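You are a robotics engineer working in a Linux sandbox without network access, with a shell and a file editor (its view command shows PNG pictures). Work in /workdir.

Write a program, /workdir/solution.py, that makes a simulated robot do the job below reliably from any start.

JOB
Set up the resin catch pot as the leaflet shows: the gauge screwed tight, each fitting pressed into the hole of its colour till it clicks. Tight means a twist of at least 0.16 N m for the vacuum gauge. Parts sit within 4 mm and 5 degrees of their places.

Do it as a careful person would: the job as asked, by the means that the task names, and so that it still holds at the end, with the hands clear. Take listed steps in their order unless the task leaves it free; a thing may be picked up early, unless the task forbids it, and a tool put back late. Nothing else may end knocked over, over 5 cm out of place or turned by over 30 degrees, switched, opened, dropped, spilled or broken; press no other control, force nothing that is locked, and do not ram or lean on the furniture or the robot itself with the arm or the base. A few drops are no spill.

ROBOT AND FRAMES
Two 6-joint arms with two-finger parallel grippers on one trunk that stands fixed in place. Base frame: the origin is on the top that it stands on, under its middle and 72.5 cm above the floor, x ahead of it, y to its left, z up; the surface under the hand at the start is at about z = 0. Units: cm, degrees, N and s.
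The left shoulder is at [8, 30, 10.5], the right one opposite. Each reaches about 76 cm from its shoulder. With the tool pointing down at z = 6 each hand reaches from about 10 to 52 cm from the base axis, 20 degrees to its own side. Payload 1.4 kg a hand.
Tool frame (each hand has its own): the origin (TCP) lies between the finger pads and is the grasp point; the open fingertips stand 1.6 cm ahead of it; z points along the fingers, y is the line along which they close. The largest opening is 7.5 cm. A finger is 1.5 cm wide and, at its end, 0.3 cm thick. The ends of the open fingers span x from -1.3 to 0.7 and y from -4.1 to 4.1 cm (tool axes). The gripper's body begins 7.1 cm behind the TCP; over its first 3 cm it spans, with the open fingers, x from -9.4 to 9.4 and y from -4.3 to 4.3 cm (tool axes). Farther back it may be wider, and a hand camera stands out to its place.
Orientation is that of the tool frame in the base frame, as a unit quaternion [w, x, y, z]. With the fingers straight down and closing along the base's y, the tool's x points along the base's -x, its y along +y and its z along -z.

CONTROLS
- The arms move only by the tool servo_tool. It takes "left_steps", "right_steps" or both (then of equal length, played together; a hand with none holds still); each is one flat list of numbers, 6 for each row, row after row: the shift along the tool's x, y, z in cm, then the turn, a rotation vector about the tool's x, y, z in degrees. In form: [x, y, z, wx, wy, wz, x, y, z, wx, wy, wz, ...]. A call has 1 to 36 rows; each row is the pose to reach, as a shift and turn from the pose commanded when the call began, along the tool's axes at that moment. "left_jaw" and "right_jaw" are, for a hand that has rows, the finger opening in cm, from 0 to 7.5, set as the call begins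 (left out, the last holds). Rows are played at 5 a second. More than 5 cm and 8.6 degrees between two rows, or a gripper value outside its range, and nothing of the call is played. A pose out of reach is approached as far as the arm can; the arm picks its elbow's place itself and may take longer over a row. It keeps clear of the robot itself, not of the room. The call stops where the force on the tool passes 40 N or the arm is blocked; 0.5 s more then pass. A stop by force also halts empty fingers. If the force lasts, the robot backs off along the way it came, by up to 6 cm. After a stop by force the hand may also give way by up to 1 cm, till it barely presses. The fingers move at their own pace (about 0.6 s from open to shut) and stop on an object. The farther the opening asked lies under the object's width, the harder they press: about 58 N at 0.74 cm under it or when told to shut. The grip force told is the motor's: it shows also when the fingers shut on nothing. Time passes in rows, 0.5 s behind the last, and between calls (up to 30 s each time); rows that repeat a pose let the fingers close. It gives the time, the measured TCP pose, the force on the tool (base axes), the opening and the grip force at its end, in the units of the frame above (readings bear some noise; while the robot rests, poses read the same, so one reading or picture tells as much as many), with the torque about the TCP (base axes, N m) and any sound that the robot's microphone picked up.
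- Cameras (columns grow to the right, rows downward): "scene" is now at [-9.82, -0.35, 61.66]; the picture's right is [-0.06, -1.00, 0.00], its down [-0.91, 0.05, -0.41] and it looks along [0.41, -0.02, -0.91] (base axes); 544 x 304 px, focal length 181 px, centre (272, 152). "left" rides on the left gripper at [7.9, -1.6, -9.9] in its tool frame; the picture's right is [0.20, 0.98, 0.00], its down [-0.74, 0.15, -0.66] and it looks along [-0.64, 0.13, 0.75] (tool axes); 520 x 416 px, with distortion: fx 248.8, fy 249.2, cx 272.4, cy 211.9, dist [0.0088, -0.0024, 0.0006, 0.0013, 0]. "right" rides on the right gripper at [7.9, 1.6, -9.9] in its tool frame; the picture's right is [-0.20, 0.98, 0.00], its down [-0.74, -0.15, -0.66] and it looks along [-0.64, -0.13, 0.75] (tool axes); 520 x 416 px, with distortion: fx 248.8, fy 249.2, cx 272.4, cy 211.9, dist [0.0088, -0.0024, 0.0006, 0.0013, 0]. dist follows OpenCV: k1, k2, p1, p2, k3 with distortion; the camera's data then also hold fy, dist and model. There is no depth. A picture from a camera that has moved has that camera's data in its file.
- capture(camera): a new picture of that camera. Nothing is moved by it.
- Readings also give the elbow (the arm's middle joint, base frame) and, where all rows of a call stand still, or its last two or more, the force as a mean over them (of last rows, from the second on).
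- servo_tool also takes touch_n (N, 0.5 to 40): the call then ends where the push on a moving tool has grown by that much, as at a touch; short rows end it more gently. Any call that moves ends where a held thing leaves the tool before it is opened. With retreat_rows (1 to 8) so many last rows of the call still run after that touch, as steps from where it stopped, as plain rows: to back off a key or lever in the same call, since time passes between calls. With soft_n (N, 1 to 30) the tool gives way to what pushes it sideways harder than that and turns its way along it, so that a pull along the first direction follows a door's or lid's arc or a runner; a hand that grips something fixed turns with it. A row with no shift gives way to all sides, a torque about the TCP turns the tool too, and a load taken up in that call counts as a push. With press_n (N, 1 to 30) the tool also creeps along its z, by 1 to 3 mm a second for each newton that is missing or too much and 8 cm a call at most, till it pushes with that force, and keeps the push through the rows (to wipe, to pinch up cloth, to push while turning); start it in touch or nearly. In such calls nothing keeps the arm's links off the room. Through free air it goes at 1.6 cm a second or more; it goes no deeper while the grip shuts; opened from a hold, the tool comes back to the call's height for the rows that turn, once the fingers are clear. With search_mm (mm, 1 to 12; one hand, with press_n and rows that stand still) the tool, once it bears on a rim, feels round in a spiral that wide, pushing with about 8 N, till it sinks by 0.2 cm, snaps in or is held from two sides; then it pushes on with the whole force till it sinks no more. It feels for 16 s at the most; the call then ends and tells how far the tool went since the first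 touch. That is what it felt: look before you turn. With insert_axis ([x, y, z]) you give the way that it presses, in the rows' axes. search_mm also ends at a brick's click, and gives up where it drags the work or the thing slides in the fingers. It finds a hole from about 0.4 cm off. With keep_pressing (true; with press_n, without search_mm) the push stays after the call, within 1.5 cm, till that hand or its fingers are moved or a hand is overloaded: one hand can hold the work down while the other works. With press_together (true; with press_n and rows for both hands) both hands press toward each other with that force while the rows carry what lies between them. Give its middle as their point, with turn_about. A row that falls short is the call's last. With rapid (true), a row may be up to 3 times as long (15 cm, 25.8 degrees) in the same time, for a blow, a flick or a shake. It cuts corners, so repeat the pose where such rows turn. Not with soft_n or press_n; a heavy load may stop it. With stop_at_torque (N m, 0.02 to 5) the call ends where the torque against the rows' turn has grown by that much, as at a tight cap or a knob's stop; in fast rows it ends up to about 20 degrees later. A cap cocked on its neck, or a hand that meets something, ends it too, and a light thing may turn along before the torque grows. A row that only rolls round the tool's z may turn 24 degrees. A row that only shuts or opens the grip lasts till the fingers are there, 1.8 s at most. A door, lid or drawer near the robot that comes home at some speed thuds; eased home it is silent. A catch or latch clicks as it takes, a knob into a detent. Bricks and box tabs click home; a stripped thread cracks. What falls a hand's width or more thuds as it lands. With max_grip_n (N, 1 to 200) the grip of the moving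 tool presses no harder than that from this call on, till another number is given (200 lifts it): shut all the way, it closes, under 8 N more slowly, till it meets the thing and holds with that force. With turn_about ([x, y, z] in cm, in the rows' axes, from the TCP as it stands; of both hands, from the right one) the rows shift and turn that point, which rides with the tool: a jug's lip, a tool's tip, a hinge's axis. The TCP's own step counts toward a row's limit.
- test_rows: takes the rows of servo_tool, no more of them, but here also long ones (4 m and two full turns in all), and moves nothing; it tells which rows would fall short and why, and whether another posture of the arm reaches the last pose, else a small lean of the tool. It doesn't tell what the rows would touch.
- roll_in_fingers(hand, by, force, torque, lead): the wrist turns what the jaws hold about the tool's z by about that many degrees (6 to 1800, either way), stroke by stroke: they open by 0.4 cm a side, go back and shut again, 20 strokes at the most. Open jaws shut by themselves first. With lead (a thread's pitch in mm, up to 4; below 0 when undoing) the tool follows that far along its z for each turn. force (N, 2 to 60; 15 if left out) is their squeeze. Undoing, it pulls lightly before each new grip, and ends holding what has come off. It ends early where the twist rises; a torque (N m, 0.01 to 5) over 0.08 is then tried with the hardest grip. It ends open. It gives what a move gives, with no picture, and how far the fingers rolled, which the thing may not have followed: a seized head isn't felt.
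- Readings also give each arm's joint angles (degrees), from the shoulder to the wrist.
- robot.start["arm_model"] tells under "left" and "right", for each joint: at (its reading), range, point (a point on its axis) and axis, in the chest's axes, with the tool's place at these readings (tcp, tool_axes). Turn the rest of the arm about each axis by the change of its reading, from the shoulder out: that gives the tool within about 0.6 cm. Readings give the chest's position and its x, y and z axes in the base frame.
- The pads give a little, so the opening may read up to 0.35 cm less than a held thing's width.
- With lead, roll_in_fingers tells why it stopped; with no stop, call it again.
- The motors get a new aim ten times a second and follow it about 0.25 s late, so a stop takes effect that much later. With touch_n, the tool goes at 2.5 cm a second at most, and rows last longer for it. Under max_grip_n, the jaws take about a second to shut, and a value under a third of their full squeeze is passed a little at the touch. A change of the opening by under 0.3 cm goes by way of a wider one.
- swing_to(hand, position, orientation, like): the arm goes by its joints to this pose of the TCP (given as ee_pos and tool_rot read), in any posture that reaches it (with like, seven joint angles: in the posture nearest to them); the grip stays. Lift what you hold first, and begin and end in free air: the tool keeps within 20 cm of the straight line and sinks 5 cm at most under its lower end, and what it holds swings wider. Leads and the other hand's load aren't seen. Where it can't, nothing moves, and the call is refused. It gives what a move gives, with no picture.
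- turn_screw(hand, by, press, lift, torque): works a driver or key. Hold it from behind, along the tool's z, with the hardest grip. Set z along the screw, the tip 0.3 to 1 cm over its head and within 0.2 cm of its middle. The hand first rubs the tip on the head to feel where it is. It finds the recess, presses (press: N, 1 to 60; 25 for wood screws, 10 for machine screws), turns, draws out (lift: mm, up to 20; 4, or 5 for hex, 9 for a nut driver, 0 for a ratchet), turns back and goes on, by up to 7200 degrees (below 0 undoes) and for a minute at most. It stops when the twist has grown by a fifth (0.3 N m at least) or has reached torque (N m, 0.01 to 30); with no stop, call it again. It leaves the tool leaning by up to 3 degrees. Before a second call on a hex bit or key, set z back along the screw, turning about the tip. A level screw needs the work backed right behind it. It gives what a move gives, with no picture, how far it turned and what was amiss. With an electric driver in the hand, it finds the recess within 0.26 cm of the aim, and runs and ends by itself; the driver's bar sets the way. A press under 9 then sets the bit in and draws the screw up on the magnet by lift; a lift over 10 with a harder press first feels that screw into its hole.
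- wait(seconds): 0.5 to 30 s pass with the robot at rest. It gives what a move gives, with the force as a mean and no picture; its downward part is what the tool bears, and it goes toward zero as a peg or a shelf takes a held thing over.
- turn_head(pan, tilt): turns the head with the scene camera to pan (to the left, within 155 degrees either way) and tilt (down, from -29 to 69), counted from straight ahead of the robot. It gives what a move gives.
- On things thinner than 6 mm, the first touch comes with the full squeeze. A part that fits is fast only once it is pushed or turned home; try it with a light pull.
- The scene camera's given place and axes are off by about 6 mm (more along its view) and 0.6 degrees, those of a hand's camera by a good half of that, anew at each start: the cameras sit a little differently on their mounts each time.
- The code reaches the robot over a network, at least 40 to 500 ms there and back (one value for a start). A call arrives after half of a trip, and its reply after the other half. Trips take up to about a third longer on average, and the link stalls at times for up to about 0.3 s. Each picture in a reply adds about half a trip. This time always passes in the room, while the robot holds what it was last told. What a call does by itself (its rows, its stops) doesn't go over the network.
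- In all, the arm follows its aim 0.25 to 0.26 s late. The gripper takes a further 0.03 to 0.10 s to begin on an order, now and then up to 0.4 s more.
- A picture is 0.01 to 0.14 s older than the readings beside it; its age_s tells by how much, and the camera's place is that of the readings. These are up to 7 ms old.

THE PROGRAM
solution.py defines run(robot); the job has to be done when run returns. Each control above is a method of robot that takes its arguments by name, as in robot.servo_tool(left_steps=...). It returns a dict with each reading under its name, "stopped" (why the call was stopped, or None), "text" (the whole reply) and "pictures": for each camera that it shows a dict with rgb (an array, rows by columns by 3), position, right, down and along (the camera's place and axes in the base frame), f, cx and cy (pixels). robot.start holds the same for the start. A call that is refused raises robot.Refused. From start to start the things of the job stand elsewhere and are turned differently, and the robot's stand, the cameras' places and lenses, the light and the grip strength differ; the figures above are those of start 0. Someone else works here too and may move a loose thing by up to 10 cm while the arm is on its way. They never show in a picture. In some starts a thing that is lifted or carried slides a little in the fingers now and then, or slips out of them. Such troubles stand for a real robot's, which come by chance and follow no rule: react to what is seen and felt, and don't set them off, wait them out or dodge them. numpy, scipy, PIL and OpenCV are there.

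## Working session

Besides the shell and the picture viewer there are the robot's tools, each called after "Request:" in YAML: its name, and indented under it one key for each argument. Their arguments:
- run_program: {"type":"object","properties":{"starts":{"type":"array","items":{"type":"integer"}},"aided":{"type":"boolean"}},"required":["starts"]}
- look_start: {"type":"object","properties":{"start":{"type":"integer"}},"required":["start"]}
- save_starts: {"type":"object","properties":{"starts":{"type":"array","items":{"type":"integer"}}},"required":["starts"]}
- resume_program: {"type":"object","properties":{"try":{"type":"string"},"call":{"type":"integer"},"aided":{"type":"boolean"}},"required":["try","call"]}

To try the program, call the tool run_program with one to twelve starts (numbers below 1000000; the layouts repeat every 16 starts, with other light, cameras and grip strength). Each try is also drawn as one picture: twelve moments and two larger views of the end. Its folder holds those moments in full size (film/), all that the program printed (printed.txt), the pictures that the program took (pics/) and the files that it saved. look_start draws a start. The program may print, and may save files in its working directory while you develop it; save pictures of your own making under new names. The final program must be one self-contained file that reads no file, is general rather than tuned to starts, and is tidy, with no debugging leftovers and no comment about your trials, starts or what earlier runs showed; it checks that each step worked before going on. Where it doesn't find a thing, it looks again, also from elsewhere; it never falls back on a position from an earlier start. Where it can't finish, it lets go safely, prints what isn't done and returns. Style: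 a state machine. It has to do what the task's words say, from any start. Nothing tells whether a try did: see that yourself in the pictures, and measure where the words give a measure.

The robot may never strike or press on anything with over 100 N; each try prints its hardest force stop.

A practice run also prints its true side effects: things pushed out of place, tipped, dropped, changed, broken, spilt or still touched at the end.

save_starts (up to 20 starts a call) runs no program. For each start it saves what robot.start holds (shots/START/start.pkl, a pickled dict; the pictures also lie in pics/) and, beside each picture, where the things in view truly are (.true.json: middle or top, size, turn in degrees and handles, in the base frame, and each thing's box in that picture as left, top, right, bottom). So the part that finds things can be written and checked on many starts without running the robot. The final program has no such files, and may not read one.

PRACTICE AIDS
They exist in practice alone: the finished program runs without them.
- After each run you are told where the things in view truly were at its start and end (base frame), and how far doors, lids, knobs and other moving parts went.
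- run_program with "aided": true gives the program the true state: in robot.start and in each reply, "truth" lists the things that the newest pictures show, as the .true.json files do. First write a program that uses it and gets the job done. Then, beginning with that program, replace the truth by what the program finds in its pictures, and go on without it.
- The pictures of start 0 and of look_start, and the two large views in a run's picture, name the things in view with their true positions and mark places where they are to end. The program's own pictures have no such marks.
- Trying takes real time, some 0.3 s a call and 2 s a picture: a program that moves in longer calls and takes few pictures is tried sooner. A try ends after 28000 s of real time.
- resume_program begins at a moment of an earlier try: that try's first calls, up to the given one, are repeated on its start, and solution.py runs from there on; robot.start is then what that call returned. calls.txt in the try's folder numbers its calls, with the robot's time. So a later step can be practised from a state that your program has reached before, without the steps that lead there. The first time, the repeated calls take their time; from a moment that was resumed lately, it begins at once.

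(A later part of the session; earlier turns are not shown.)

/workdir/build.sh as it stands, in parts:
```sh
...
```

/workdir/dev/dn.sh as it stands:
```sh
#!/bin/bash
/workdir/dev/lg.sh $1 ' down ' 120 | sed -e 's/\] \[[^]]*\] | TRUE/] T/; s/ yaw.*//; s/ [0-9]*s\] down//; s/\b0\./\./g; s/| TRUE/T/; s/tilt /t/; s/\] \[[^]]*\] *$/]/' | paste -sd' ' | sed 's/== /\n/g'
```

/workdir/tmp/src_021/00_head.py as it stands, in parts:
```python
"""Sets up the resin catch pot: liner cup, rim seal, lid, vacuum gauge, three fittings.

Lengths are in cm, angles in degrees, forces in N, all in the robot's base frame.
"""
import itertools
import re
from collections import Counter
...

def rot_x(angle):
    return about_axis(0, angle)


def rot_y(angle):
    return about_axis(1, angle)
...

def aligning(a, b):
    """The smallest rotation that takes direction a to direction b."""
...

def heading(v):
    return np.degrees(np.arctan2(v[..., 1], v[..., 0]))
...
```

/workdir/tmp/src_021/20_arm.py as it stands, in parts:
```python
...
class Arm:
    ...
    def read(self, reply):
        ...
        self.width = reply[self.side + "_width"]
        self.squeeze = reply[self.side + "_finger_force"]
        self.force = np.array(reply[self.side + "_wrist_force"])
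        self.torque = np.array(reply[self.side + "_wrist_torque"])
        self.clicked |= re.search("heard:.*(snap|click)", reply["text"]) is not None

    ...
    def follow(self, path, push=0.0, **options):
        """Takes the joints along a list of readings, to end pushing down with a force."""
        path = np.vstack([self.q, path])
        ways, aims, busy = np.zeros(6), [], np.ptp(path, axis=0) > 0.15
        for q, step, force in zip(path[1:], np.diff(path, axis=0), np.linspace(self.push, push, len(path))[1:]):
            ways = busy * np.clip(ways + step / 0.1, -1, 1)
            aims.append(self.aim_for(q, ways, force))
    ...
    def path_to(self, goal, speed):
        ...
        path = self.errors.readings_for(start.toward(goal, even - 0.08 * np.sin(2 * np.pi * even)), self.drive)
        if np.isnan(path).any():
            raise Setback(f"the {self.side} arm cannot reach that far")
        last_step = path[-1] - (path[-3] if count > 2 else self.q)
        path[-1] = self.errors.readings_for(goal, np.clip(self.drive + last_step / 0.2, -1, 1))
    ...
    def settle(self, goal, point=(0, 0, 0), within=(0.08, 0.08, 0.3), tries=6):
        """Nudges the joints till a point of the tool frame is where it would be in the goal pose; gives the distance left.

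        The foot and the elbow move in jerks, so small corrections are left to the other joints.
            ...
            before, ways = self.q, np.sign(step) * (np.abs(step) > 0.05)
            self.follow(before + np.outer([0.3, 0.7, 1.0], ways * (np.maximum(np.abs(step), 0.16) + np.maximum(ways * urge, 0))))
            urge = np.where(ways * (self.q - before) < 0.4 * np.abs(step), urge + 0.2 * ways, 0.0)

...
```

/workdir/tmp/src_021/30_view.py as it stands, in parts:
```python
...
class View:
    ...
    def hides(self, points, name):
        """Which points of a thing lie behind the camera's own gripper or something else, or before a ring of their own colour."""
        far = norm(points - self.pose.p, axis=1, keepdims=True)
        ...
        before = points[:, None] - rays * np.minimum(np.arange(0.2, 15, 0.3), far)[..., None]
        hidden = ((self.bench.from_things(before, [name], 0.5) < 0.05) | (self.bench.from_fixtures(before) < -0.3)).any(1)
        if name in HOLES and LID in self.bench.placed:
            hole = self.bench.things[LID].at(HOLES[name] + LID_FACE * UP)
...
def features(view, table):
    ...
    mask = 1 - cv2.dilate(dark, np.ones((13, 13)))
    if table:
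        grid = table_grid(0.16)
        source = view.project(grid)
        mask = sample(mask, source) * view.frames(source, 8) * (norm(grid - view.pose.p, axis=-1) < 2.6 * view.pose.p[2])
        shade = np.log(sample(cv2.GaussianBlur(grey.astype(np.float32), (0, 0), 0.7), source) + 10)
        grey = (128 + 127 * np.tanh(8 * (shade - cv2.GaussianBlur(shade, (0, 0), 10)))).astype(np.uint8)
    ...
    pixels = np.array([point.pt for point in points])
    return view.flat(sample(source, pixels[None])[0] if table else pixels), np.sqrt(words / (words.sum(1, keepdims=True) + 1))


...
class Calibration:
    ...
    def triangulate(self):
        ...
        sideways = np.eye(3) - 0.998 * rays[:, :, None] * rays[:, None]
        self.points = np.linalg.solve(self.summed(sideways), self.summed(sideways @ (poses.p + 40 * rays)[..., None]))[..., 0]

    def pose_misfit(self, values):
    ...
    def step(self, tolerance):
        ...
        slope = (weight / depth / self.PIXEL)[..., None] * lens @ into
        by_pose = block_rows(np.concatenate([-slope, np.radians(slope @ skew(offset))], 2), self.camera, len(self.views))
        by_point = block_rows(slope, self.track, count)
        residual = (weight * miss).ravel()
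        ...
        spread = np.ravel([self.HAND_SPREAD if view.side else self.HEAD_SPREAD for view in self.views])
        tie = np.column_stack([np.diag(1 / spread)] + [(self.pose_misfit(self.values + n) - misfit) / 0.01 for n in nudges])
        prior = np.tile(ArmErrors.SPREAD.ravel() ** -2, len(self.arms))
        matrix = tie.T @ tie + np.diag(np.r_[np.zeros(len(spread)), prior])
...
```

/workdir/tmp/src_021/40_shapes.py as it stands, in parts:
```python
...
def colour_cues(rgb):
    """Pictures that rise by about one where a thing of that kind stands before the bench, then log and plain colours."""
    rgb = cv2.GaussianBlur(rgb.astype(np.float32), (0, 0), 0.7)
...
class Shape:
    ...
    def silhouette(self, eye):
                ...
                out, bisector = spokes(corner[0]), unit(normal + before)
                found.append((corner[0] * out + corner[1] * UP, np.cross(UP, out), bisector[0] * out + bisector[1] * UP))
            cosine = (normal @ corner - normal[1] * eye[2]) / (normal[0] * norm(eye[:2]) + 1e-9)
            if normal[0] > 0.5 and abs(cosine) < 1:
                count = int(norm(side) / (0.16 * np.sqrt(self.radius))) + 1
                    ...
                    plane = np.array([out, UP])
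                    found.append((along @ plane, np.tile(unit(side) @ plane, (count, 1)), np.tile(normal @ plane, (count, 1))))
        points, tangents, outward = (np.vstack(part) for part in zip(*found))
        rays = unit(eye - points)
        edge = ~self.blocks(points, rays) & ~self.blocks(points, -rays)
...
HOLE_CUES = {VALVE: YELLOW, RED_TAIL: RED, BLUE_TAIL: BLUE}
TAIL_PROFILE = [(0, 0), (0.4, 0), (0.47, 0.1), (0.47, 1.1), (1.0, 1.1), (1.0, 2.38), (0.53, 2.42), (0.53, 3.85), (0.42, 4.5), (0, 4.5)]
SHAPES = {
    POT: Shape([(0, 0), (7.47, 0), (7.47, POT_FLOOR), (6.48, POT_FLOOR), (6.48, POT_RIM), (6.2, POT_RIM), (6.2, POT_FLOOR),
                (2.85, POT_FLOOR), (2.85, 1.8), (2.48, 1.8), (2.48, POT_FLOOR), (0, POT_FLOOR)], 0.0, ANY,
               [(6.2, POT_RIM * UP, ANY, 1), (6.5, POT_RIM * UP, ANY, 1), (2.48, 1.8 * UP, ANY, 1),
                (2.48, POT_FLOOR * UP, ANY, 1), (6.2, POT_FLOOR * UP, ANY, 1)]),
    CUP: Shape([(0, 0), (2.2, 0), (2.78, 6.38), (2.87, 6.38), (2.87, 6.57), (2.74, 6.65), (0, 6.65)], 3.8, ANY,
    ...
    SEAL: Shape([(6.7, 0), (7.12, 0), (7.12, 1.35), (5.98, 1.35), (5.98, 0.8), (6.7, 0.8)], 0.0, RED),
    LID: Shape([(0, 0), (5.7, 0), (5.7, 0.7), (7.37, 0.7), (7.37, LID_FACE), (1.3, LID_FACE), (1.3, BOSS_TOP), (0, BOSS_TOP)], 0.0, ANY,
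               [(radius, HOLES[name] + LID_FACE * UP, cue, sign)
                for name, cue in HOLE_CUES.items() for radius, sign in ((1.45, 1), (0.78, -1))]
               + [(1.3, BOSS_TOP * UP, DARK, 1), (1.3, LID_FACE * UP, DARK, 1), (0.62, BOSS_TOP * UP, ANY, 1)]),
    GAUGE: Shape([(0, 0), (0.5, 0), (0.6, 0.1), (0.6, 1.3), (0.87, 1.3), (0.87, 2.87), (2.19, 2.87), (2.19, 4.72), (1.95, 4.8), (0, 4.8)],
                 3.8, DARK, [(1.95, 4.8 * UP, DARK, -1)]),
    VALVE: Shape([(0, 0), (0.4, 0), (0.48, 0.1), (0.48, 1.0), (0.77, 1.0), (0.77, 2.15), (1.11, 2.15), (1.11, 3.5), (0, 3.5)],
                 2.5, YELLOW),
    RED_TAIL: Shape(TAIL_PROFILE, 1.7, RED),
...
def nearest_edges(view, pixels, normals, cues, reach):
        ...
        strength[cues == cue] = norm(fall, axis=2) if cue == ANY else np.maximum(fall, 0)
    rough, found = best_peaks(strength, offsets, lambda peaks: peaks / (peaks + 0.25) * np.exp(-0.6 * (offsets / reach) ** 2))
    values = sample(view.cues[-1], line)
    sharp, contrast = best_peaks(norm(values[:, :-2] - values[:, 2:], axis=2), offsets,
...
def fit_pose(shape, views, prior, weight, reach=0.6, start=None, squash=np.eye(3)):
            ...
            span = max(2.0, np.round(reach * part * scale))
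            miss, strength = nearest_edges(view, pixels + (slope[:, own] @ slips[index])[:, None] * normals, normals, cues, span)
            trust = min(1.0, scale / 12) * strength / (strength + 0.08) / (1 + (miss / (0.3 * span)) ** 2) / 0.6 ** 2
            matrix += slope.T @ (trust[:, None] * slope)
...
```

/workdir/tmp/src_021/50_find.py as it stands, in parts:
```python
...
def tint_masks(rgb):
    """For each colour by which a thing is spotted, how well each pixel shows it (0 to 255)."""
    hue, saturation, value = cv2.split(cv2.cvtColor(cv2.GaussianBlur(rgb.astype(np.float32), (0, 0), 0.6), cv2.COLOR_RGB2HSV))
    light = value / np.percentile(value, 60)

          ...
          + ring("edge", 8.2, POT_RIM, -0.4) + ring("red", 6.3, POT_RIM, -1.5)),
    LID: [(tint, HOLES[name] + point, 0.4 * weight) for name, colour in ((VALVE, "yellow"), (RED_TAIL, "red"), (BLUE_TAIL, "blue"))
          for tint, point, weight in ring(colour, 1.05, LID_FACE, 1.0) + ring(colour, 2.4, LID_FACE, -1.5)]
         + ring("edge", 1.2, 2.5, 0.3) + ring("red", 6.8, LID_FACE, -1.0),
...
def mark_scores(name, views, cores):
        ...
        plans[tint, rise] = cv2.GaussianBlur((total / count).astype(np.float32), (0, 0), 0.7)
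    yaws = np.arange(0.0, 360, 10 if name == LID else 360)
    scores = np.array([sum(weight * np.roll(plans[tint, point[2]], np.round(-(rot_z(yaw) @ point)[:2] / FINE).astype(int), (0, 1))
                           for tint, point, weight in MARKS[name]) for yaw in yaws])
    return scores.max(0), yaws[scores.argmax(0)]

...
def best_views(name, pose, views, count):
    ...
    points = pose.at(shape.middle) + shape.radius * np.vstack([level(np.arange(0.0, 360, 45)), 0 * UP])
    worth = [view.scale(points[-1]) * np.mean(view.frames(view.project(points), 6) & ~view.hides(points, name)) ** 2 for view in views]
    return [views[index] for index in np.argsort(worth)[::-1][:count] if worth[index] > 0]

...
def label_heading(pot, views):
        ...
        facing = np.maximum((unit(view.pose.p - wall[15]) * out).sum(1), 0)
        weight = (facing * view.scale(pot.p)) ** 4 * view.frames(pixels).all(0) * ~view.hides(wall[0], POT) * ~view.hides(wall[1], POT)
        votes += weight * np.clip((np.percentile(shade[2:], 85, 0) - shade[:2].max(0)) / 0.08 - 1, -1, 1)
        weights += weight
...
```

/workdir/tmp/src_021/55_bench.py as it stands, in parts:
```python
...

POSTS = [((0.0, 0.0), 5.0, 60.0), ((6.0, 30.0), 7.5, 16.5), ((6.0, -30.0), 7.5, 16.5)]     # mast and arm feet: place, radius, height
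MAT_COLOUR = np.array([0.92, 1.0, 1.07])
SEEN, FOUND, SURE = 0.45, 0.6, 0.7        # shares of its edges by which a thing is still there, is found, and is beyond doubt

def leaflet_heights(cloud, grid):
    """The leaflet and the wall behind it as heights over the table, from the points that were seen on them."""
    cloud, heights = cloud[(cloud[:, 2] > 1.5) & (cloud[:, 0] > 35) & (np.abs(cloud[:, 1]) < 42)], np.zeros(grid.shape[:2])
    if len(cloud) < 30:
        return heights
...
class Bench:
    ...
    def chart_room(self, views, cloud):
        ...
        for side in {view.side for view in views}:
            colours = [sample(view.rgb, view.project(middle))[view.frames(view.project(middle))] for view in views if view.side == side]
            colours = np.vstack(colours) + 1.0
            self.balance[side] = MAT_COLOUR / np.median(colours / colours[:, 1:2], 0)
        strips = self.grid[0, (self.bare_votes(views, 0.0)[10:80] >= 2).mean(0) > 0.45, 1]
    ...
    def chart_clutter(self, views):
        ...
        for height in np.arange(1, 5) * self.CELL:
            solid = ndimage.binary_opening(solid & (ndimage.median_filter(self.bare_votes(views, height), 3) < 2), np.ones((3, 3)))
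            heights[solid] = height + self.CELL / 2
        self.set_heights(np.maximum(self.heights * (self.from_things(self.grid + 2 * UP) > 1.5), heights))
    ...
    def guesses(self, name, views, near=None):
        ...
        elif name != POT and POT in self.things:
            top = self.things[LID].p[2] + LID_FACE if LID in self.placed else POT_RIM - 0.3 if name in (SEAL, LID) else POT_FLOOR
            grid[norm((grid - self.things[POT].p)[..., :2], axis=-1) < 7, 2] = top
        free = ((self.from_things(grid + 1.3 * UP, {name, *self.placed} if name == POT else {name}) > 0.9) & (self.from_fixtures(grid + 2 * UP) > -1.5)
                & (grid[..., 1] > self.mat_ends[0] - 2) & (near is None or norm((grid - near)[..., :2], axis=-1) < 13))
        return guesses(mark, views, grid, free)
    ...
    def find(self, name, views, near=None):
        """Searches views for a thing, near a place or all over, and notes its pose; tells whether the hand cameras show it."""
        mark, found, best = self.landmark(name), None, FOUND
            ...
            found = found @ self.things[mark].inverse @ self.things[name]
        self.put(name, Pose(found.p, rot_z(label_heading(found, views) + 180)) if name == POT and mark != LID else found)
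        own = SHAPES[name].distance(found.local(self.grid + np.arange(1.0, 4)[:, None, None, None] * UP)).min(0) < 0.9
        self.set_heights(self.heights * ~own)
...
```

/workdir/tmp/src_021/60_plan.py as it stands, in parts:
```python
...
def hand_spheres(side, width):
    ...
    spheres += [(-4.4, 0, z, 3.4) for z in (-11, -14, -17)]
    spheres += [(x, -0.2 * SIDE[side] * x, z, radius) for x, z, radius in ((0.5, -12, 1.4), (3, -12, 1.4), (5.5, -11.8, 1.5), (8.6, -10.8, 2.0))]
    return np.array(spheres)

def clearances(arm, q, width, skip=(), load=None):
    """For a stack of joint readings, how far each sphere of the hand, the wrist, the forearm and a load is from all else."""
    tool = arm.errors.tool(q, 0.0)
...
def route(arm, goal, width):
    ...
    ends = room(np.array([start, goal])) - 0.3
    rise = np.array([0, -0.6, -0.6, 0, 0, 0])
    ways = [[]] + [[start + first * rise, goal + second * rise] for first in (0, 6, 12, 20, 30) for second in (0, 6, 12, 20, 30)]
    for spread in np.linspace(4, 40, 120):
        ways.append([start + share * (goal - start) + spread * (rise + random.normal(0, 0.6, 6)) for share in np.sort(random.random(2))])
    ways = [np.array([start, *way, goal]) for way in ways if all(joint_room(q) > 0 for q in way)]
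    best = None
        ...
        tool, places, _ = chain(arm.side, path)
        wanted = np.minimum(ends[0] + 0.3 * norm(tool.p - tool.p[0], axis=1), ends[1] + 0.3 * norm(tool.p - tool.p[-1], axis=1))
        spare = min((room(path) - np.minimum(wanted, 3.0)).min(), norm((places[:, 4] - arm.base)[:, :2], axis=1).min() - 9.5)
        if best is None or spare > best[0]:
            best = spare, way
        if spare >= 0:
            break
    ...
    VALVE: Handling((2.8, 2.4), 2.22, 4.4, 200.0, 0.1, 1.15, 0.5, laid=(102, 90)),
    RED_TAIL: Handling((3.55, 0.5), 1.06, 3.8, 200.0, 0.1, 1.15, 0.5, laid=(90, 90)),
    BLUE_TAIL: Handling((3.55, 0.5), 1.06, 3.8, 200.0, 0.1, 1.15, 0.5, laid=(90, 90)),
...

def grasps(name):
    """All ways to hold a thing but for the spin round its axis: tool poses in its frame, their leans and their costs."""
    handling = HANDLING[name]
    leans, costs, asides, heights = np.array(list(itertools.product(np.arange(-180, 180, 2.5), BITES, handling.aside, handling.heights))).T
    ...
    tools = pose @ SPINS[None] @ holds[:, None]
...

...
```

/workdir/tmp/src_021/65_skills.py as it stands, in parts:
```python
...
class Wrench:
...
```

```bash
cd /workdir && cat > tmp/tidy.py <<'E'
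import sys; sys.path.insert(0,'/workdir/dev')
from ed import *
f='src/00_head.py'
sub(f,'''def rot_x(angle):
    return about_axis(0, angle)


''','')
cut(f,'def aligning(a, b):','def heading(v):','')
sub(f,'''"""Sets up the resin catch pot: liner cup, rim seal, lid, vacuum gauge, three fittings.

Lengths''','''"""Sets up the resin catch pot: liner cup, rim seal, lid, vacuum gauge, three fittings.

The arms first calibrate themselves on pictures of the table. Each part is then found by fitting its
outline to pictures, carried to its seat, and checked there. The state machine is the class Job, at the end.

Lengths''')

f='src/20_arm.py'
sub(f,'''        """Nudges the joints till a point of the tool frame is where it would be in the goal pose; gives the distance left.
''','''        """Nudges the joints till a point of the tool frame is where the goal pose has it; gives the distance left.
''')
sub(f,'''            self.follow(before + np.outer([0.3, 0.7, 1.0], ways * (np.maximum(np.abs(step), 0.16) + np.maximum(ways * urge, 0))))
''','''            nudge = ways * (np.maximum(np.abs(step), 0.16) + np.maximum(ways * urge, 0))
            self.follow(before + np.outer([0.3, 0.7, 1.0], nudge))
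''')
sub(f,'''        self.squeeze = reply[self.side + "_finger_force"]
        self.force = np.array(reply[self.side + "_wrist_force"])
        self.torque = np.array(reply[self.side + "_wrist_torque"])
''','''        self.squeeze = reply[self.side + "_finger_force"]  #DBG
        self.force = np.array(reply[self.side + "_wrist_force"])  #DBG
        self.torque = np.array(reply[self.side + "_wrist_torque"])  #DBG
''')

f='src/30_view.py'
sub(f,'''"""Which points of a thing lie behind the camera's own gripper or something else, or before a ring of their own colour."""''',
'''"""Which points of a thing lie behind the robot or another thing, or before a ring of their own colour."""''')
sub(f,'''        hidden = ((self.bench.from_things(before, [name], 0.5) < 0.05) | (self.bench.from_fixtures(before) < -0.3)).any(1)
''','''        hidden = (self.bench.from_things(before, [name], 0.5) < 0.05).any(1)
        hidden |= (self.bench.from_fixtures(before) < -0.3).any(1)
''')
sub(f,'''        mask = sample(mask, source) * view.frames(source, 8) * (norm(grid - view.pose.p, axis=-1) < 2.6 * view.pose.p[2])
''','''        steep = norm(grid - view.pose.p, axis=-1) < 2.6 * view.pose.p[2]
        mask = sample(mask, source) * view.frames(source, 8) * steep
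''')
sub(f,'''    return view.flat(sample(source, pixels[None])[0] if table else pixels), np.sqrt(words / (words.sum(1, keepdims=True) + 1))
''','''    if table:
        pixels = sample(source, pixels[None])[0]
    return view.flat(pixels), np.sqrt(words / (words.sum(1, keepdims=True) + 1))
''')
sub(f,'''        self.points = np.linalg.solve(self.summed(sideways), self.summed(sideways @ (poses.p + 40 * rays)[..., None]))[..., 0]
''','''        pulls = sideways @ (poses.p + 40 * rays)[..., None]
        self.points = np.linalg.solve(self.summed(sideways), self.summed(pulls))[..., 0]
''')
sub(f,'''        by_pose = block_rows(np.concatenate([-slope, np.radians(slope @ skew(offset))], 2), self.camera, len(self.views))
''','''        by_turn = np.radians(slope @ skew(offset))
        by_pose = block_rows(np.concatenate([-slope, by_turn], 2), self.camera, len(self.views))
''')
sub(f,'''        tie = np.column_stack([np.diag(1 / spread)] + [(self.pose_misfit(self.values + n) - misfit) / 0.01 for n in nudges])
''','''        by_value = [(self.pose_misfit(self.values + nudge) - misfit) / 0.01 for nudge in nudges]
        tie = np.column_stack([np.diag(1 / spread)] + by_value)
''')

f='src/40_shapes.py'
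sub(f,'''"""Pictures that rise by about one where a thing of that kind stands before the bench, then log and plain colours."""''',
'''"""For each cue a picture that rises by about one on a thing of that kind; the plain colours come last."""''')
sub(f,'''                found.append((corner[0] * out + corner[1] * UP, np.cross(UP, out), bisector[0] * out + bisector[1] * UP))
''','''                found.append((corner[0] * out + corner[1] * UP, np.cross(UP, out),
                              bisector[0] * out + bisector[1] * UP))
''')
sub(f,'''                    found.append((along @ plane, np.tile(unit(side) @ plane, (count, 1)), np.tile(normal @ plane, (count, 1))))
''','''                    found.append((along @ plane, np.tile(unit(side) @ plane, (count, 1)),
                                  np.tile(normal @ plane, (count, 1))))
''')
sub(f,'''(1.0, 1.1), (1.0, 2.38), (0.53, 2.42), (0.53, 3.85), (0.42, 4.5), (0, 4.5)]''','''(1.0, 1.1), (1.0, 2.38),
                (0.53, 2.42), (0.53, 3.85), (0.42, 4.5), (0, 4.5)]''')
sub(f,'''(6.48, POT_RIM), (6.2, POT_RIM), (6.2, POT_FLOOR),
                (2.85, POT_FLOOR), (2.85, 1.8), (2.48, 1.8), (2.48, POT_FLOOR), (0, POT_FLOOR)], 0.0, ANY,
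''','''(6.48, POT_RIM), (6.2, POT_RIM),
                (6.2, POT_FLOOR), (2.85, POT_FLOOR), (2.85, 1.8), (2.48, 1.8), (2.48, POT_FLOOR), (0, POT_FLOOR)],
               0.0, ANY,
''')
sub(f,'''(1.3, LID_FACE), (1.3, BOSS_TOP), (0, BOSS_TOP)], 0.0, ANY,''','''(1.3, LID_FACE),
                (1.3, BOSS_TOP), (0, BOSS_TOP)], 0.0, ANY,''')
sub(f,'''(0.87, 2.87), (2.19, 2.87), (2.19, 4.72), (1.95, 4.8), (0, 4.8)],
                 3.8, DARK,''','''(0.87, 2.87), (2.19, 2.87),
                  (2.19, 4.72), (1.95, 4.8), (0, 4.8)], 3.8, DARK,''')
sub(f,'''(0.77, 2.15), (1.11, 2.15), (1.11, 3.5), (0, 3.5)],
                 2.5, YELLOW),''','''(0.77, 2.15), (1.11, 2.15),
                  (1.11, 3.5), (0, 3.5)], 2.5, YELLOW),''')
sub(f,'''    rough, found = best_peaks(strength, offsets, lambda peaks: peaks / (peaks + 0.25) * np.exp(-0.6 * (offsets / reach) ** 2))
''','''    nearness = np.exp(-0.6 * (offsets / reach) ** 2)
    rough, found = best_peaks(strength, offsets, lambda peaks: peaks / (peaks + 0.25) * nearness)
''')
sub(f,'''            miss, strength = nearest_edges(view, pixels + (slope[:, own] @ slips[index])[:, None] * normals, normals, cues, span)
''','''            expected = pixels + (slope[:, own] @ slips[index])[:, None] * normals
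            miss, strength = nearest_edges(view, expected, normals, cues, span)
''')

f='src/50_find.py'
sub(f,'''    hue, saturation, value = cv2.split(cv2.cvtColor(cv2.GaussianBlur(rgb.astype(np.float32), (0, 0), 0.6), cv2.COLOR_RGB2HSV))
''','''    smooth = cv2.GaussianBlur(rgb.astype(np.float32), (0, 0), 0.6)
    hue, saturation, value = cv2.split(cv2.cvtColor(smooth, cv2.COLOR_RGB2HSV))
''')
sub(f,'''0.4 * weight) for name, colour in''','''0.4 * weight)
          for name, colour in''')
sub(f,'''    yaws = np.arange(0.0, 360, 10 if name == LID else 360)
    scores = np.array([sum(weight * np.roll(plans[tint, point[2]], np.round(-(rot_z(yaw) @ point)[:2] / FINE).astype(int), (0, 1))
                           for tint, point, weight in MARKS[name]) for yaw in yaws])
''','''
    def shown(tint, offset):
        return np.roll(plans[tint, offset[2]], np.round(-offset[:2] / FINE).astype(int), (0, 1))

    yaws = np.arange(0.0, 360, 10 if name == LID else 360)
    scores = np.array([sum(weight * shown(tint, rot_z(yaw) @ point) for tint, point, weight in MARKS[name])
                       for yaw in yaws])
''')
sub(f,'''~view.hides(points, name)) ** 2 for view in views]''','''~view.hides(points, name)) ** 2
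             for view in views]''')
sub(f,'''        weight = (facing * view.scale(pot.p)) ** 4 * view.frames(pixels).all(0) * ~view.hides(wall[0], POT) * ~view.hides(wall[1], POT)
''','''        seen = view.frames(pixels).all(0) & ~view.hides(wall[0], POT) & ~view.hides(wall[1], POT)
        weight = (facing * view.scale(pot.p)) ** 4 * seen
''')

f='src/55_bench.py'
sub(f,'''POSTS = [((0.0, 0.0), 5.0, 60.0), ((6.0, 30.0), 7.5, 16.5), ((6.0, -30.0), 7.5, 16.5)]     # mast and arm feet: place, radius, height
''','''POSTS = [((0.0, 0.0), 5.0, 60.0),       # place, radius and height of the mast and of the arms' feet
         ((6.0, 30.0), 7.5, 16.5), ((6.0, -30.0), 7.5, 16.5)]
''')
sub(f,'''0.7        # shares of its edges by which a thing is still there, is found, and is beyond doubt''','''0.7      # shares of its edges by which a thing is still there, found, beyond doubt''')
sub(f,'''    cloud, heights = cloud[(cloud[:, 2] > 1.5) & (cloud[:, 0] > 35) & (np.abs(cloud[:, 1]) < 42)], np.zeros(grid.shape[:2])
''','''    cloud = cloud[(cloud[:, 2] > 1.5) & (cloud[:, 0] > 35) & (np.abs(cloud[:, 1]) < 42)]
    heights = np.zeros(grid.shape[:2])
''')
sub(f,'''            colours = [sample(view.rgb, view.project(middle))[view.frames(view.project(middle))] for view in views if view.side == side]
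            colours = np.vstack(colours) + 1.0
''','''            colours = 1.0 + np.vstack([sample(view.rgb, view.project(middle))[view.frames(view.project(middle))]
                                       for view in views if view.side == side])
''')
sub(f,'''            solid = ndimage.binary_opening(solid & (ndimage.median_filter(self.bare_votes(views, height), 3) < 2), np.ones((3, 3)))
''','''            covered = ndimage.median_filter(self.bare_votes(views, height), 3) < 2
            solid = ndimage.binary_opening(solid & covered, np.ones((3, 3)))
''')
sub(f,'''            top = self.things[LID].p[2] + LID_FACE if LID in self.placed else POT_RIM - 0.3 if name in (SEAL, LID) else POT_FLOOR
''','''            top = POT_RIM - 0.3 if name in (SEAL, LID) else POT_FLOOR
            if LID in self.placed:
                top = self.things[LID].p[2] + LID_FACE
''')
sub(f,'''        free = ((self.from_things(grid + 1.3 * UP, {name, *self.placed} if name == POT else {name}) > 0.9) & (self.from_fixtures(grid + 2 * UP) > -1.5)
''','''        own = {name, *self.placed} if name == POT else {name}
        free = ((self.from_things(grid + 1.3 * UP, own) > 0.9) & (self.from_fixtures(grid + 2 * UP) > -1.5)
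''')
sub(f,'''"""Searches views for a thing, near a place or all over, and notes its pose; tells whether the hand cameras show it."""''',
'''"""Searches views for a thing, near a place or all over, and notes its pose; tells whether it was found."""''')
sub(f,'''        self.put(name, Pose(found.p, rot_z(label_heading(found, views) + 180)) if name == POT and mark != LID else found)
''','''        if name == POT and mark != LID:
            found = Pose(found.p, rot_z(label_heading(found, views) + 180))
        self.put(name, found)
''')

f='src/60_plan.py'
sub(f,'''x, z, radius) for x, z, radius in ((0.5''','''x, z, radius)
                for x, z, radius in ((0.5''')
sub(f,'''"""For a stack of joint readings, how far each sphere of the hand, the wrist, the forearm and a load is from all else."""''',
'''"""For a stack of joint readings, how far each sphere of hand, load, wrist and forearm is from all else."""''')
sub(f,'''    rise = np.array([0, -0.6, -0.6, 0, 0, 0])
    ways = [[]] + [[start + first * rise, goal + second * rise] for first in (0, 6, 12, 20, 30) for second in (0, 6, 12, 20, 30)]
''','''    rise, lifts = np.array([0, -0.6, -0.6, 0, 0, 0]), (0, 6, 12, 20, 30)
    ways = [[]] + [[start + first * rise, goal + second * rise] for first in lifts for second in lifts]
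''')
sub(f,'''random.normal(0, 0.6, 6)) for share in''','''random.normal(0, 0.6, 6))
                     for share in''')
sub(f,'''        wanted = np.minimum(ends[0] + 0.3 * norm(tool.p - tool.p[0], axis=1), ends[1] + 0.3 * norm(tool.p - tool.p[-1], axis=1))
        spare = min((room(path) - np.minimum(wanted, 3.0)).min(), norm((places[:, 4] - arm.base)[:, :2], axis=1).min() - 9.5)
''','''        wanted = np.minimum(ends[0] + 0.3 * norm(tool.p - tool.p[0], axis=1),
                            ends[1] + 0.3 * norm(tool.p - tool.p[-1], axis=1))
        wrist_out = norm((places[:, 4] - arm.base)[:, :2], axis=1)
        spare = min((room(path) - np.minimum(wanted, 3.0)).min(), wrist_out.min() - 9.5)
''')
sub(f,'''"""All ways to hold a thing but for the spin round its axis: tool poses in its frame, their leans and their costs."""''',
'''"""All ways to hold a thing but for the spin round its axis: tool poses in its frame, their leans and costs."""''')
sub(f,'''    leans, costs, asides, heights = np.array(list(itertools.product(np.arange(-180, 180, 2.5), BITES, handling.aside, handling.heights))).T
''','''    leans, costs, asides, heights = combined(np.arange(-180, 180, 2.5), BITES, handling.aside, handling.heights)
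''')
sub(f,'''np.array(list(itertools.product(np.arange(0.0, 360, 20), (-10, 10, 25, 40), (14, 19)))).T''','''combined(np.arange(0.0, 360, 20), (-10, 10, 25, 40), (14, 19))''')
sub(f,'''def grasps(name):''','''def combined(*choices):
    """All combinations of some choices, as one array for each of them."""
    return np.array(list(itertools.product(*choices))).T


def grasps(name):''')
sub(f,'''"""For holds (rows) and spins (columns), how hard it is to come down on a thing so; infinite where it can't be done."""''',
'''"""For holds (rows) and spins (columns), how hard it is to come down on a thing so; infinite if impossible."""''')
cut(f,'''    cost[able] = np.where((near''','''    return cost


def relay''','''    clear = (near > 0.15 - 0.3 * leeway) & (far > 0.3 - 0.3 * leeway)
    cramped = 0.1 / np.maximum(near, 0.1) + 1.5 / np.clip(far, 0.1, 3) + 4 / joints + (q[:, 5] / 130) ** 2
    tilted = 3 * np.abs(low.R[good, 2, 1])
    stretched = np.maximum(-25 - q[:, 2], 0) / (20 if rise is None else 3)
    blind = arm.bench.screened(pose.at(SHAPES[name].middle), low[good].at(arm.mount.p), [name, POT])
    cost[able] = np.where(clear, cramped + tilted + stretched + (2 if rise is None else 4) * blind, np.inf)
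''')
sub(f,'''    worth = np.where(room > SHAPES[name].radius + 1.5, room - np.maximum(reach - 44, 0) - np.maximum(20 - grid[:, 0], 0), -np.inf)
''','''    worth = room - np.maximum(reach - 44, 0) - np.maximum(20 - grid[:, 0], 0)
    worth[room <= SHAPES[name].radius + 1.5] = -np.inf
''')
sub(f,'''    here = tables(bench.things[name])
    for transfer in failed:
        likeness = ((bench.things[name] @ SPINS[None] @ holds[:, None]).R * (transfer.origin @ transfer.grasp).R).sum((2, 3))
''','''    here, tools = tables(bench.things[name]), bench.things[name] @ SPINS[None] @ holds[:, None]
    for transfer in failed:
        likeness = (tools.R * (transfer.origin @ transfer.grasp).R).sum((2, 3))
''')
sub(f,'''"""An arm and its joint readings for several looks at a point, from well above the table and from sides far apart."""''',
'''"""Yields an arm and its joint readings for looks at a point, from well above it and from sides far apart."""''')
sub(f,'''            worth = -0.02 * norm(q - arm.q, axis=1) - 0.3 * distances[good] - 20 * bench.screened(point + UP, eyes, skip)
''','''            blind = bench.screened(point + UP, eyes, skip)
            worth = -0.02 * norm(q - arm.q, axis=1) - 0.3 * distances[good] - 20 * blind
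''')

f='src/65_skills.py'
sub(f,'''    known = bench.things[name]
    attempts = [(views, reach, 0)] + [(views[:1], 2 * reach, yaw) for yaw in ((0, -20, 20, -40) if name == LID else (0,))]
    for used, span, yaw in attempts:
''','''    known, yaws = bench.things[name], (0, -20, 20, -40) if name == LID else (0,)
    for used, span, yaw in [(views, reach, 0)] + [(views[:1], 2 * reach, yaw) for yaw in yaws]:
''')
sub(f,'''        pose, shares = fit_pose(SHAPES[name], used, prior, resting(name, prior, span / 3) if weight is None else weight, span)
''','''        trust = resting(name, prior, span / 3) if weight is None else weight
        pose, shares = fit_pose(SHAPES[name], used, prior, trust, span)
''')
sub(f,'''    fits = [fit_pose(SHAPES[name], [view], prior, pinched(name, view.tool, prior), 0.5, Pose(prior.p - slid * UP, rot_z(yaw) @ prior.R), squash)
            for slid, yaw in slips]
    pose, shares = max(fits, key=lambda fit: fit[1][0] - 0.1 * norm(fit[0].p - prior.p))
''','''    starts = [Pose(prior.p - slid * UP, rot_z(yaw) @ prior.R) for slid, yaw in slips]
    fits = [fit_pose(SHAPES[name], [view], prior, pinched(name, view.tool, prior), 0.5, start, squash)
            for start in starts]
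    pose = max(fits, key=lambda fit: fit[1][0] - 0.1 * norm(fit[0].p - prior.p))[0]
    shares = [fit[1] for fit in fits if fit[0] is pose][0]  #DBG
''')
sub(f,'''            able = np.isfinite(awkwardness(arm, GAUGE, bench.things[GAUGE], hold[None], HANDLING[GAUGE].opening, 0.5)[0])
''','''            able = np.isfinite(awkwardness(arm, GAUGE, self.axis, hold[None], HANDLING[GAUGE].opening, 0.5)[0])
''')
sub(f,'''            choices.append((min(room.max(), 6) - lean / 8, arm, SPINS[room.argmax()] @ hold, 15.0 * min(room.max() - 1, 5)))
''','''            half_stroke = 15.0 * min(room.max() - 1, 5)
            choices.append((min(room.max(), 6) - lean / 8, arm, SPINS[room.argmax()] @ hold, half_stroke))
''')
sub(f,'''        self.bench, self.axis, self.angle = bench, bench.things[GAUGE], 0.0
        self.lags = []
''','')
sub(f,'''        holds, leans, costs = grasps(GAUGE)
''','''        self.bench, self.axis, self.angle = bench, bench.things[GAUGE], 0.0
        self.lags = []          # by how much the wrist has trailed its aim after each turn
        holds, leans, costs = grasps(GAUGE)
''')
sub(f,'''"""Turns the gauge, taking a new hold at the end of a stroke; gives the twist (N m) beyond that of free running."""''',
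'''"""Turns the gauge, with a new hold at the end of a stroke; gives the twist beyond that of free running."""''')

f='src/70_job.py'
sub(f,'''        self.transfer = None
        self.step = next((name for name in STEPS if name not in self.done and (name not in HOLES or self.tries[name] < TRIES)), None)
''','''        given_up = {name for name in HOLES if self.tries[name] >= TRIES}
        self.step, self.transfer = next((name for name in STEPS if name not in self.done | given_up), None), None
''')
sub(f,'sunk, skew = wrench','sunk, askew = wrench'); sub(f,'log("skew", skew','log("skew", askew'); sub(f,'abs(skew)','abs(askew)'); sub(f,'turn_lid(skew)','turn_lid(askew)')
E
python3 tmp/tidy.py && ./build.sh final && awk 'length>120' solution.py; python3 dev/unused.py; export OMP_NUM_THREADS=1 OPENBLAS_NUM_THREADS=1; (python3 dev/replay.py 021_start16 021_start29 021_start33 & python3 dev/replay.py 021_start25 021_start27 021_start24; wait)
```

```text
021_start25 same 369 369 0 57s
021_start27 same 454 454 0 45s
021_start24 same 422 422 0 43s
021_start16 same 469 469 0 48s
021_start29 same 491 491 0 118s
021_start33 same 464 464 0 39s
```

```bash
cd /workdir && grep -h "REPLY capture" runs/0[12]*/log.txt | head -3; cat > tmp/e.py <<'E'
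import sys; sys.path.insert(0,'/workdir/dev')
from ed import *
sub('src/60_plan.py','laid=(90, 90)','laid=(110, 90)')
f='src/20_arm.py'
sub(f,'''        if np.isnan(path).any():
            raise Setback(f"the {self.side} arm cannot reach that far")
        last_step''','''        last_step''')
sub(f,'''        path = np.vstack([self.q, path])
''','''        path = np.vstack([self.q, path])
        if np.isnan(path).any():
            raise Setback(f"the {self.side} arm cannot reach that far")
''')
E
python3 tmp/e.py; ./build.sh lib; export OMP_NUM_THREADS=1 OPENBLAS_NUM_THREADS=1; cd dev; (python3 t6.py 1 100 tail & python3 t6.py 2 100 tail; wait) | sort -k6,7 | cut -c1-90; cd ..; dev/sp.sh 021_start16 315 392 'settle|route' | cut -c1-200 | head -70
```

```text
10 blue hose tail [13.  2.] 180 gap 6.0 left lean 165 cost 23 4s
15 blue hose tail [26.  2.] 180 gap 6.0 left lean 165 cost 23 4s
7 red hose tail [19.  3.] 0 gap 6.0 left lean 20 cost 6 0s
3 blue hose tail [10.  3.] 90 gap 3.0 right lean -82 cost 21 10s
7 red hose tail [23.  4.] 0 gap 6.0 left lean 20 cost 6 0s
10 blue hose tail [  8. -10.] 0 gap 6.0 right lean 25 cost 5 0s
7 red hose tail [21.  8.] 0 gap 6.0 left lean 20 cost 6 0s
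6 red hose tail [29. -3.] 180 gap 6.0 left lean 165 cost 24 4s
6 red hose tail [21. -5.] 0 gap 6.0 left lean 25 cost 4 0s
10 blue hose tail [18. -7.] 90 gap 6.0 left lean 112 cost 19 4s
1 red hose tail [48. -8.] 180 gap 5.5 right lean 165 cost 26 3s
6 blue hose tail [25. -8.] 90 gap 0.6 left lean -45 cost 13 1s
4 blue hose tail [ 11. -19.] 90 gap 3.1 left lean 118 cost 20 10s
7 red hose tail [13. 11.] 180 gap 6.0 left lean 165 cost 24 4s
7 red hose tail [22. 12.] 180 gap 6.0 left lean 165 cost 24 4s
10 blue hose tail [ 13. -12.] 0 gap 6.0 right lean 25 cost 4 0s
3 blue hose tail [12. 13.] 180 gap 6.0 left lean 165 cost 22 4s
7 red hose tail [28. 13.] 180 gap 2.2 left lean 165 cost 25 4s
10 blue hose tail [ 15. -12.] 90 gap 6.0 left lean 112 cost 19 5s
15 blue hose tail [ 16. -13.] 180 gap 6.0 right lean 165 cost 23 4s
6 red hose tail [ 16. -13.] 0 gap 4.4 left lean 25 cost 4 0s
7 red hose tail [21. 17.] 90 gap 6.0 right lean 125 cost 20 4s
10 red hose tail [ 20. -35.] 0 gap 5.6 right lean -12 cost 11 1s
10 red hose tail [ 23. -27.] 180 gap 6.0 right lean 165 cost 24 4s
14 blue hose tail [ 23. -28.] 180 gap 4.5 right lean 165 cost 23 4s
13 blue hose tail [ 25. -20.] 0 gap 6.0 left lean 25 cost 9 1s
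13 blue hose tail [ 25. -24.] 180 gap 6.0 right lean 165 cost 25 4s
13 blue hose tail [ 27. -21.] 90 gap 4.4 right lean 55 cost 15 1s
14 blue hose tail [ 27. -21.] 180 gap 1.1 right lean 165 cost 23 4s
10 red hose tail [ 27. -36.] 90 gap 3.8 right lean 95 cost 20 4s
6 red hose tail [ 28. -13.] 180 gap 0.6 left lean 165 cost 24 4s
14 blue hose tail [ 29. -14.] 0 gap 6.0 left lean 20 cost 7 0s
15 blue hose tail [ 30. -14.] 180 gap 6.0 right lean 165 cost 23 4s
14 red hose tail [ 33. -37.] 180 gap 4.6 right lean 165 cost 23 4s
13 red hose tail [ 37. -29.] 180 gap 6.0 right lean 165 cost 23 4s
4 red hose tail [ 37. -35.] 90 gap 4.8 right lean -82 cost 22 4s
13 blue hose tail [ 39. -28.] 180 gap 3.6 right lean 165 cost 26 4s
13 red hose tail [ 40. -29.] 90 gap 6.0 right lean -82 cost 19 4s
13 red hose tail [ 41. -34.] 90 gap 1.6 right lean -45 cost 12 1s
1 red hose tail [ 43. -11.] 90 gap 6.0 right lean -45 cost 15 1s
13 red hose tail [ 43. -25.] 180 gap 4.7 right lean 165 cost 23 4s
7 blue hose tail [ 48. -10.] 0 gap 1.1 right lean 32 cost 6 0s
13 red hose tail [ 49. -26.] 180 gap 6.0 right lean 165 cost 23 4s
13 red hose tail [ 50. -31.] 90 gap 4.5 right lean 110 cost 19 4s
2 blue hose tail [ 52. -31.] 0 gap 5.1 right lean 28 cost 5 0s
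2 blue hose tail [ 52. -44.] 0 gap 6.0 right lean 28 cost 5 0s
1 blue hose tail [ 53. -18.] 0 gap 1.8 right lean 25 cost 10 1s
15 red hose tail [ 53. -46.] 180 gap 5.2 right lean 165 cost 25 4s
7 blue hose tail [ 54. -13.] 180 gap 3.0 right lean 165 cost 27 7s
12 red hose tail [ 55. -24.] 0 gap 6.0 right lean 35 cost 10 1s
15 red hose tail [ 57. -30.] 90 gap 5.3 right lean -45 cost 14 1s
1 blue hose tail [ 59. -25.] 90 gap 6.0 right lean 125 cost 19 4s
12 red hose tail [ 60. -34.] 180 gap 6.0 NO WAY 8s
15 red hose tail [ 63. -33.] 180 gap 6.0 NO WAY 10s
15 red hose tail [ 64. -31.] 180 gap 6.0 NO WAY 10s
15 red hose tail [ 66. -33.] 0 gap 6.0 right lean 45 cost 12 1s
10 blue hose tail [ 8. -9.] 180 gap 5.9 left lean 165 cost 23 4s
3 blue hose tail [ 8. 10.] 0 gap 6.0 left lean 10 cost 4 0s
315 sight lid [-.02 -.03 -.01] [-. . -.32] [.82] | true-mine [-.08 -.06 .17] tilt 0/0
315 STATE choose valve
316 moved? {'atch pot': .96, 'ose tail': .97}
316 STATE pick blue t
316 plan blue t left lean 50.0 bite .3 cost 9.73 (array([36., -1., .]), array([., ., 1.]))
318 sight blue t [-.13 -.02 .01] [.01 -.03 .] [.89] | true-mine [.15 .04 .05] tilt 0/0
320 REPLY servo_tool None ["left hand out of reach, approached as far as the arm can: row 4 (row 4: the arm would meet the robot's body; short by .9 cm and .0 d
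320 SETBACK the left arm was stopped: out of reach
320 STATE recover blue t
321 REPLY servo_tool None ["left hand out of reach, approached as far as the arm can: row 1 (row 1: the arm would meet the robot's body; short by .5 cm and 1.0 
324 STATE choose blue t
325 moved? {'atch pot': .99, 'ose tail': nan}
325 STATE pick blue t
325 plan blue t left lean 52.5 bite .3 cost 11.42 (array([36., -1., .]), array([., ., 1.]))
327 sight blue t [.19 -.22 .05] [.01 -.01 .] [.88] | true-mine [-.04 .26 -.01] tilt 0/0
330 sight blue t [.05 .06 -.06] [. -.01 .] [.8 .88] | true-mine [-.09 .21 .05] tilt 0/0
334 grip .92 58.0
336 in hand blue t [.09 .01 .01] [-.07 .16 .07] [.83] .92 | true-mine [.02 .14 -.2] tilt 0/1
336 STATE relay blue t
339 in hand blue t [-.02 .03 -.01] [-.02 .48 .02] [.82] .92 | true-mine [-.08 .03 .08] tilt 0/0
346 sight blue t [-.02 .14 .] [-.01 .03 -.] [.88] | true-mine [-.1 -.09 .05] tilt 0/0
346 STATE choose blue t
347 moved? {'atch pot': .97, 'ose tail': nan}
347 STATE pick blue t
347 plan blue t right lean 25.0 bite .3 cost 3.89 home
350 sight blue t [-.23 -.09 -.02] [-.01 .01 -.] [.95] | true-mine [.13 -. .07] tilt 0/0
353 sight blue t [.07 -.04 -.01] [-.03 .02 .] [.92 .94] | true-mine [.06 .04 .08] tilt 0/0
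356 grip .9 57.7
358 in hand blue t [.02 -.08 .02] [.02 .62 .] [.95] .9 | true-mine [.01 .05 -.19] tilt 0/0
358 STATE place blue t
360 in hand blue t [-. . .] [.06 -.05 -.03] [.88] .9 | true-mine [.04 .05 -.02] tilt 1/1
360 sight lid [-.04 .01 .01] [.09 .03 .1] [.82] | true-mine [-.04 -.06 .15] tilt 0/0
362 in hand blue t [. .01 .05] [.11 -.11 -.05] [.86] .9 | true-mine [-.05 .07 -.16] tilt 1/1
362 sight lid [.09 .05 .12] [.14 -.05 .03] [.83 .81] | true-mine [-.13 -.11 .03] tilt 0/0
369 REPLY servo_tool None ['heard: snap']
369 down blue t click | TRUE [-.03 .05 .] tilt 1 yaw 102 sup -88
369 STATE press blue t
373 sight lid [-.06 -.16 -.04] [.04 .01 -.14] [.76] | true-mine [-.07 .05 .07] tilt 0/0
373 STATE choose blue t
374 moved? {'atch pot': .96, 'ose tail': nan}
374 STATE pick red t
374 plan red t right lean 32.5 bite .3 cost 9.62 (array([29., -2., .]), array([., ., 1.]))
376 sight red t [.08 .07 -.] [.02 .02 -.] [.96] | true-mine [-.04 -.09 .05] tilt 0/0
379 sight red t [-.04 -.1 -.07] [-.03 .03 .] [.92 .94] | true-mine [.01 .01 .12] tilt 0/0
383 grip .0 44.5
384 SETBACK the fingers have missed the red t
384 STATE recover red t
386 STATE choose red t
387 moved? {'atch pot': .97, 'ose tail': nan}
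387 STATE pick red t
387 plan red t left lean 47.5 bite .3 cost 9.89 (array([29., -2., .]), array([., ., 1.]))
390 sight red t [.07 .13 .] [. -. -.] [.] | true-mine [5.84 .56 -1.18] tilt 90/0
390 sight red t [.19 .26 -.01] [. -. .] [.] | true-mine [5.72 .44 -1.17] tilt 90/0
390 SETBACK the red t is not where it was
390 STATE recover red t
392 STATE choose red t
```

```bash
cd /workdir && cat dev/tr2.py; cd dev; python3 tr2.py 021_start16 374 392 "hose tail" | cut -c1-220; cd ..; dev/sp.sh 021_start16 376 386 | cut -c1-200
```

```text
# tr2.py RUN first last name : as tr.py, but only the thing nearest to the hand
import sys; sys.path.insert(0,'/workdir/dev')
from ut import *
run=glob.glob('/workdir/runs/'+sys.argv[1])[0]; a,b=int(sys.argv[2]),int(sys.argv[3]); names=sys.argv[4:]
start,rec=pickle.load(open(run+'/rec.pkl','rb')); K=pickle.load(open(run+'/keep.pkl','rb')); r,o=K['frame']
B=Bench(); arms={s:Arm(Fake(start),s,B) for s in SIDE}
for x,v in zip(arms.values(),K['values']): x.errors.values=v
side='left'
def C(t): z=r*(t['centre'][0]+1j*t['centre'][1])+o; return np.array([z.real,z.imag,t['centre'][2]])
for i,(n,k,d) in enumerate(rec[:b],1):
    if isinstance(d,str): continue
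    side='left' if 'left_steps' in k else 'right' if 'right_steps' in k else side
    if 'time_s' in d: [x.read(d) for x in arms.values()]
    if i>=a and n!='capture':
        x=arms[side]; s=''
        for m in names:
            T=[t for t in d.get('truth',[]) if t['name'].endswith(m)]
            if T: t=min(T,key=lambda t:norm(C(t)-x.pose.p)); s+=f" {m} {C(t)} {t['tilt']}"
        print(' '.join(f"{i} {side[0]} {x.pose.p} {x.q.round(1)} {x.force} {x.width}{s} {'SNAP' if 'snap' in d['text'] else ''}".split()).replace('[ ','[').replace(' ]',']'))
375 r [47.1 -17.29 8.59] [16.8 15.2 9.4 -58.1 -0.4 -5.6] [4.8 1.5 0.7] 3.8 hose tail [47.55 -17.38 2.3] 0
377 r [47.17 -17.36 6.89] [16.9 16. 12.3 -62. -0.7 -5.6] [0.7 0.5 1.3] 3.8 hose tail [47.55 -17.38 2.3] 0
378 r [47.25 -17.33 4.58] [16.9 17.5 15.9 -67.3 -0.6 -5.6] [0.8 -0.4 1.6] 3.8 hose tail [47.55 -17.38 2.3] 0
380 r [47.26 -17.45 4.51] [17. 17.6 15.9 -67.3 -1.1 -5.5] [-1.6 -1.5 1.2] 3.8 hose tail [47.55 -17.38 2.3] 0
381 r [47.2 -17.44 4.4] [17.1 17.8 15.9 -67.2 -1. -5.6] [-2.1 -0.9 0.9] 3.8 hose tail [47.55 -17.38 2.3] 0
382 r [47.07 -17.5 4.04] [17. 18.2 15.9 -66.9 -1.1 -5.6] [-2.2 0. 0.5] 3.8 hose tail [47.55 -17.38 2.3] 0
383 r [47.2 -17.55 4.18] [17.1 18.2 15.7 -66.9 -1.4 -5.5] [-2.5 -0.9 1.5] 0.0 hose tail [53.45 -16.69 1.] 90
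384 r [47.04 -17.6 4.08] [17.1 18.2 15.7 -66.5 -1.4 -5.6] [-2.7 -1.1 0.7] 3.8 hose tail [53.45 -16.69 1.] 90
385 r [47.08 -17.58 4.14] [17. 18.2 15.7 -66.5 -1.3 -5.5] [-1.1 -0.7 -0.6] 3.8 hose tail [53.45 -16.69 1.] 90
386 r [47.22 -17.53 9.2] [17. 15.7 7.1 -55.6 -1.3 -5.5] [0.7 -0.1 -2.3] 3.8 hose tail [53.45 -16.69 1.] 90
388 r [23.14 -49.37 23.13] [-47.8 -19.6 9.7 -25.4 -0.1 -0.2] [2.4 -0.6 2.] 3.8 hose tail [53.45 -16.69 1.] 90
389 l [47.17 -16.92 8.73] [-48.9 49.7 -38.4 -59.4 2.3 6.7] [-5.7 6.8 -0.6] 3.82 hose tail [53.45 -16.69 1.] 90
391 l [47.18 -16.94 8.84] [-48.9 49.7 -38.5 -59.4 2.2 6.6] [-0.8 1. -1.1] 3.82 hose tail [53.45 -16.69 1.] 90
392 l [47.31 -17.21 14.14] [-48.7 53. -56.1 -46.1 2.1 6.6] [-5.5 6.2 -3.6] 3.82 hose tail [53.45 -16.69 1.] 90
376 sight red t [.08 .07 -.] [.02 .02 -.] [.96] | true-mine [-.04 -.09 .05] tilt 0/0
377 settle [-.02 -.05 -.19 -.06 .28 -.07] [-.1 1.42 .86 -1.4 -.94 -.03]
379 sight red t [-.04 -.1 -.07] [-.03 .03 .] [.92 .94] | true-mine [.01 .01 .12] tilt 0/0
379 settle [-.17 -.19 -.42 -.2 .59 -.12] [-.17 1.43 .74 -.99 -.11 -.05]
380 settle [-.16 -.06 -.31 .22 .5 .08] [-.02 1.54 -.23 1.23 -.88 -.08]
381 settle [-.1 -.07 -.2 .24 .25 .09] [-.11 1.61 -.21 1.3 -.11 .1]
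382 settle [.03 -. .15 .47 -.41 .12] [.1 1.37 -.21 1.24 -1.01 .]
383 grip .0 44.5
384 SETBACK the fingers have missed the red t
```

```bash
cd /workdir && grep "missed the" runs/01[6-9]*/log.txt runs/02*/log.txt | cut -c1-120; grep -h "\] grip" runs/01[6-9]*/log.txt runs/02*/log.txt | awk '{w=$4; k=(w<0.4)?"0":(w<1.3)?"tail/seal":(w<2.3)?"valve":(w<3)?"lid":(w<4.5)?"gauge":"cup"; c[k]++} END{for(k in c) print k,c[k]}'; ./build.sh final; wc solution.py; export OMP_NUM_THREADS=1 OPENBLAS_NUM_THREADS=1; (python3 dev/replay.py 021_start16 & python3 dev/replay.py 021_start39; wait)
```

```text
runs/021_start16/log.txt:[384 840s] SETBACK the fingers have missed the red hose tail
gauge 254
lid 39
tail/seal 94
0 1
cup 24
valve 37
  2071  12276 100575 solution.py
021_start39 same 356 356 0 30s
021_start16 DIVERGED (410, 'servo_tool', 'right_steps', 0) 469
```

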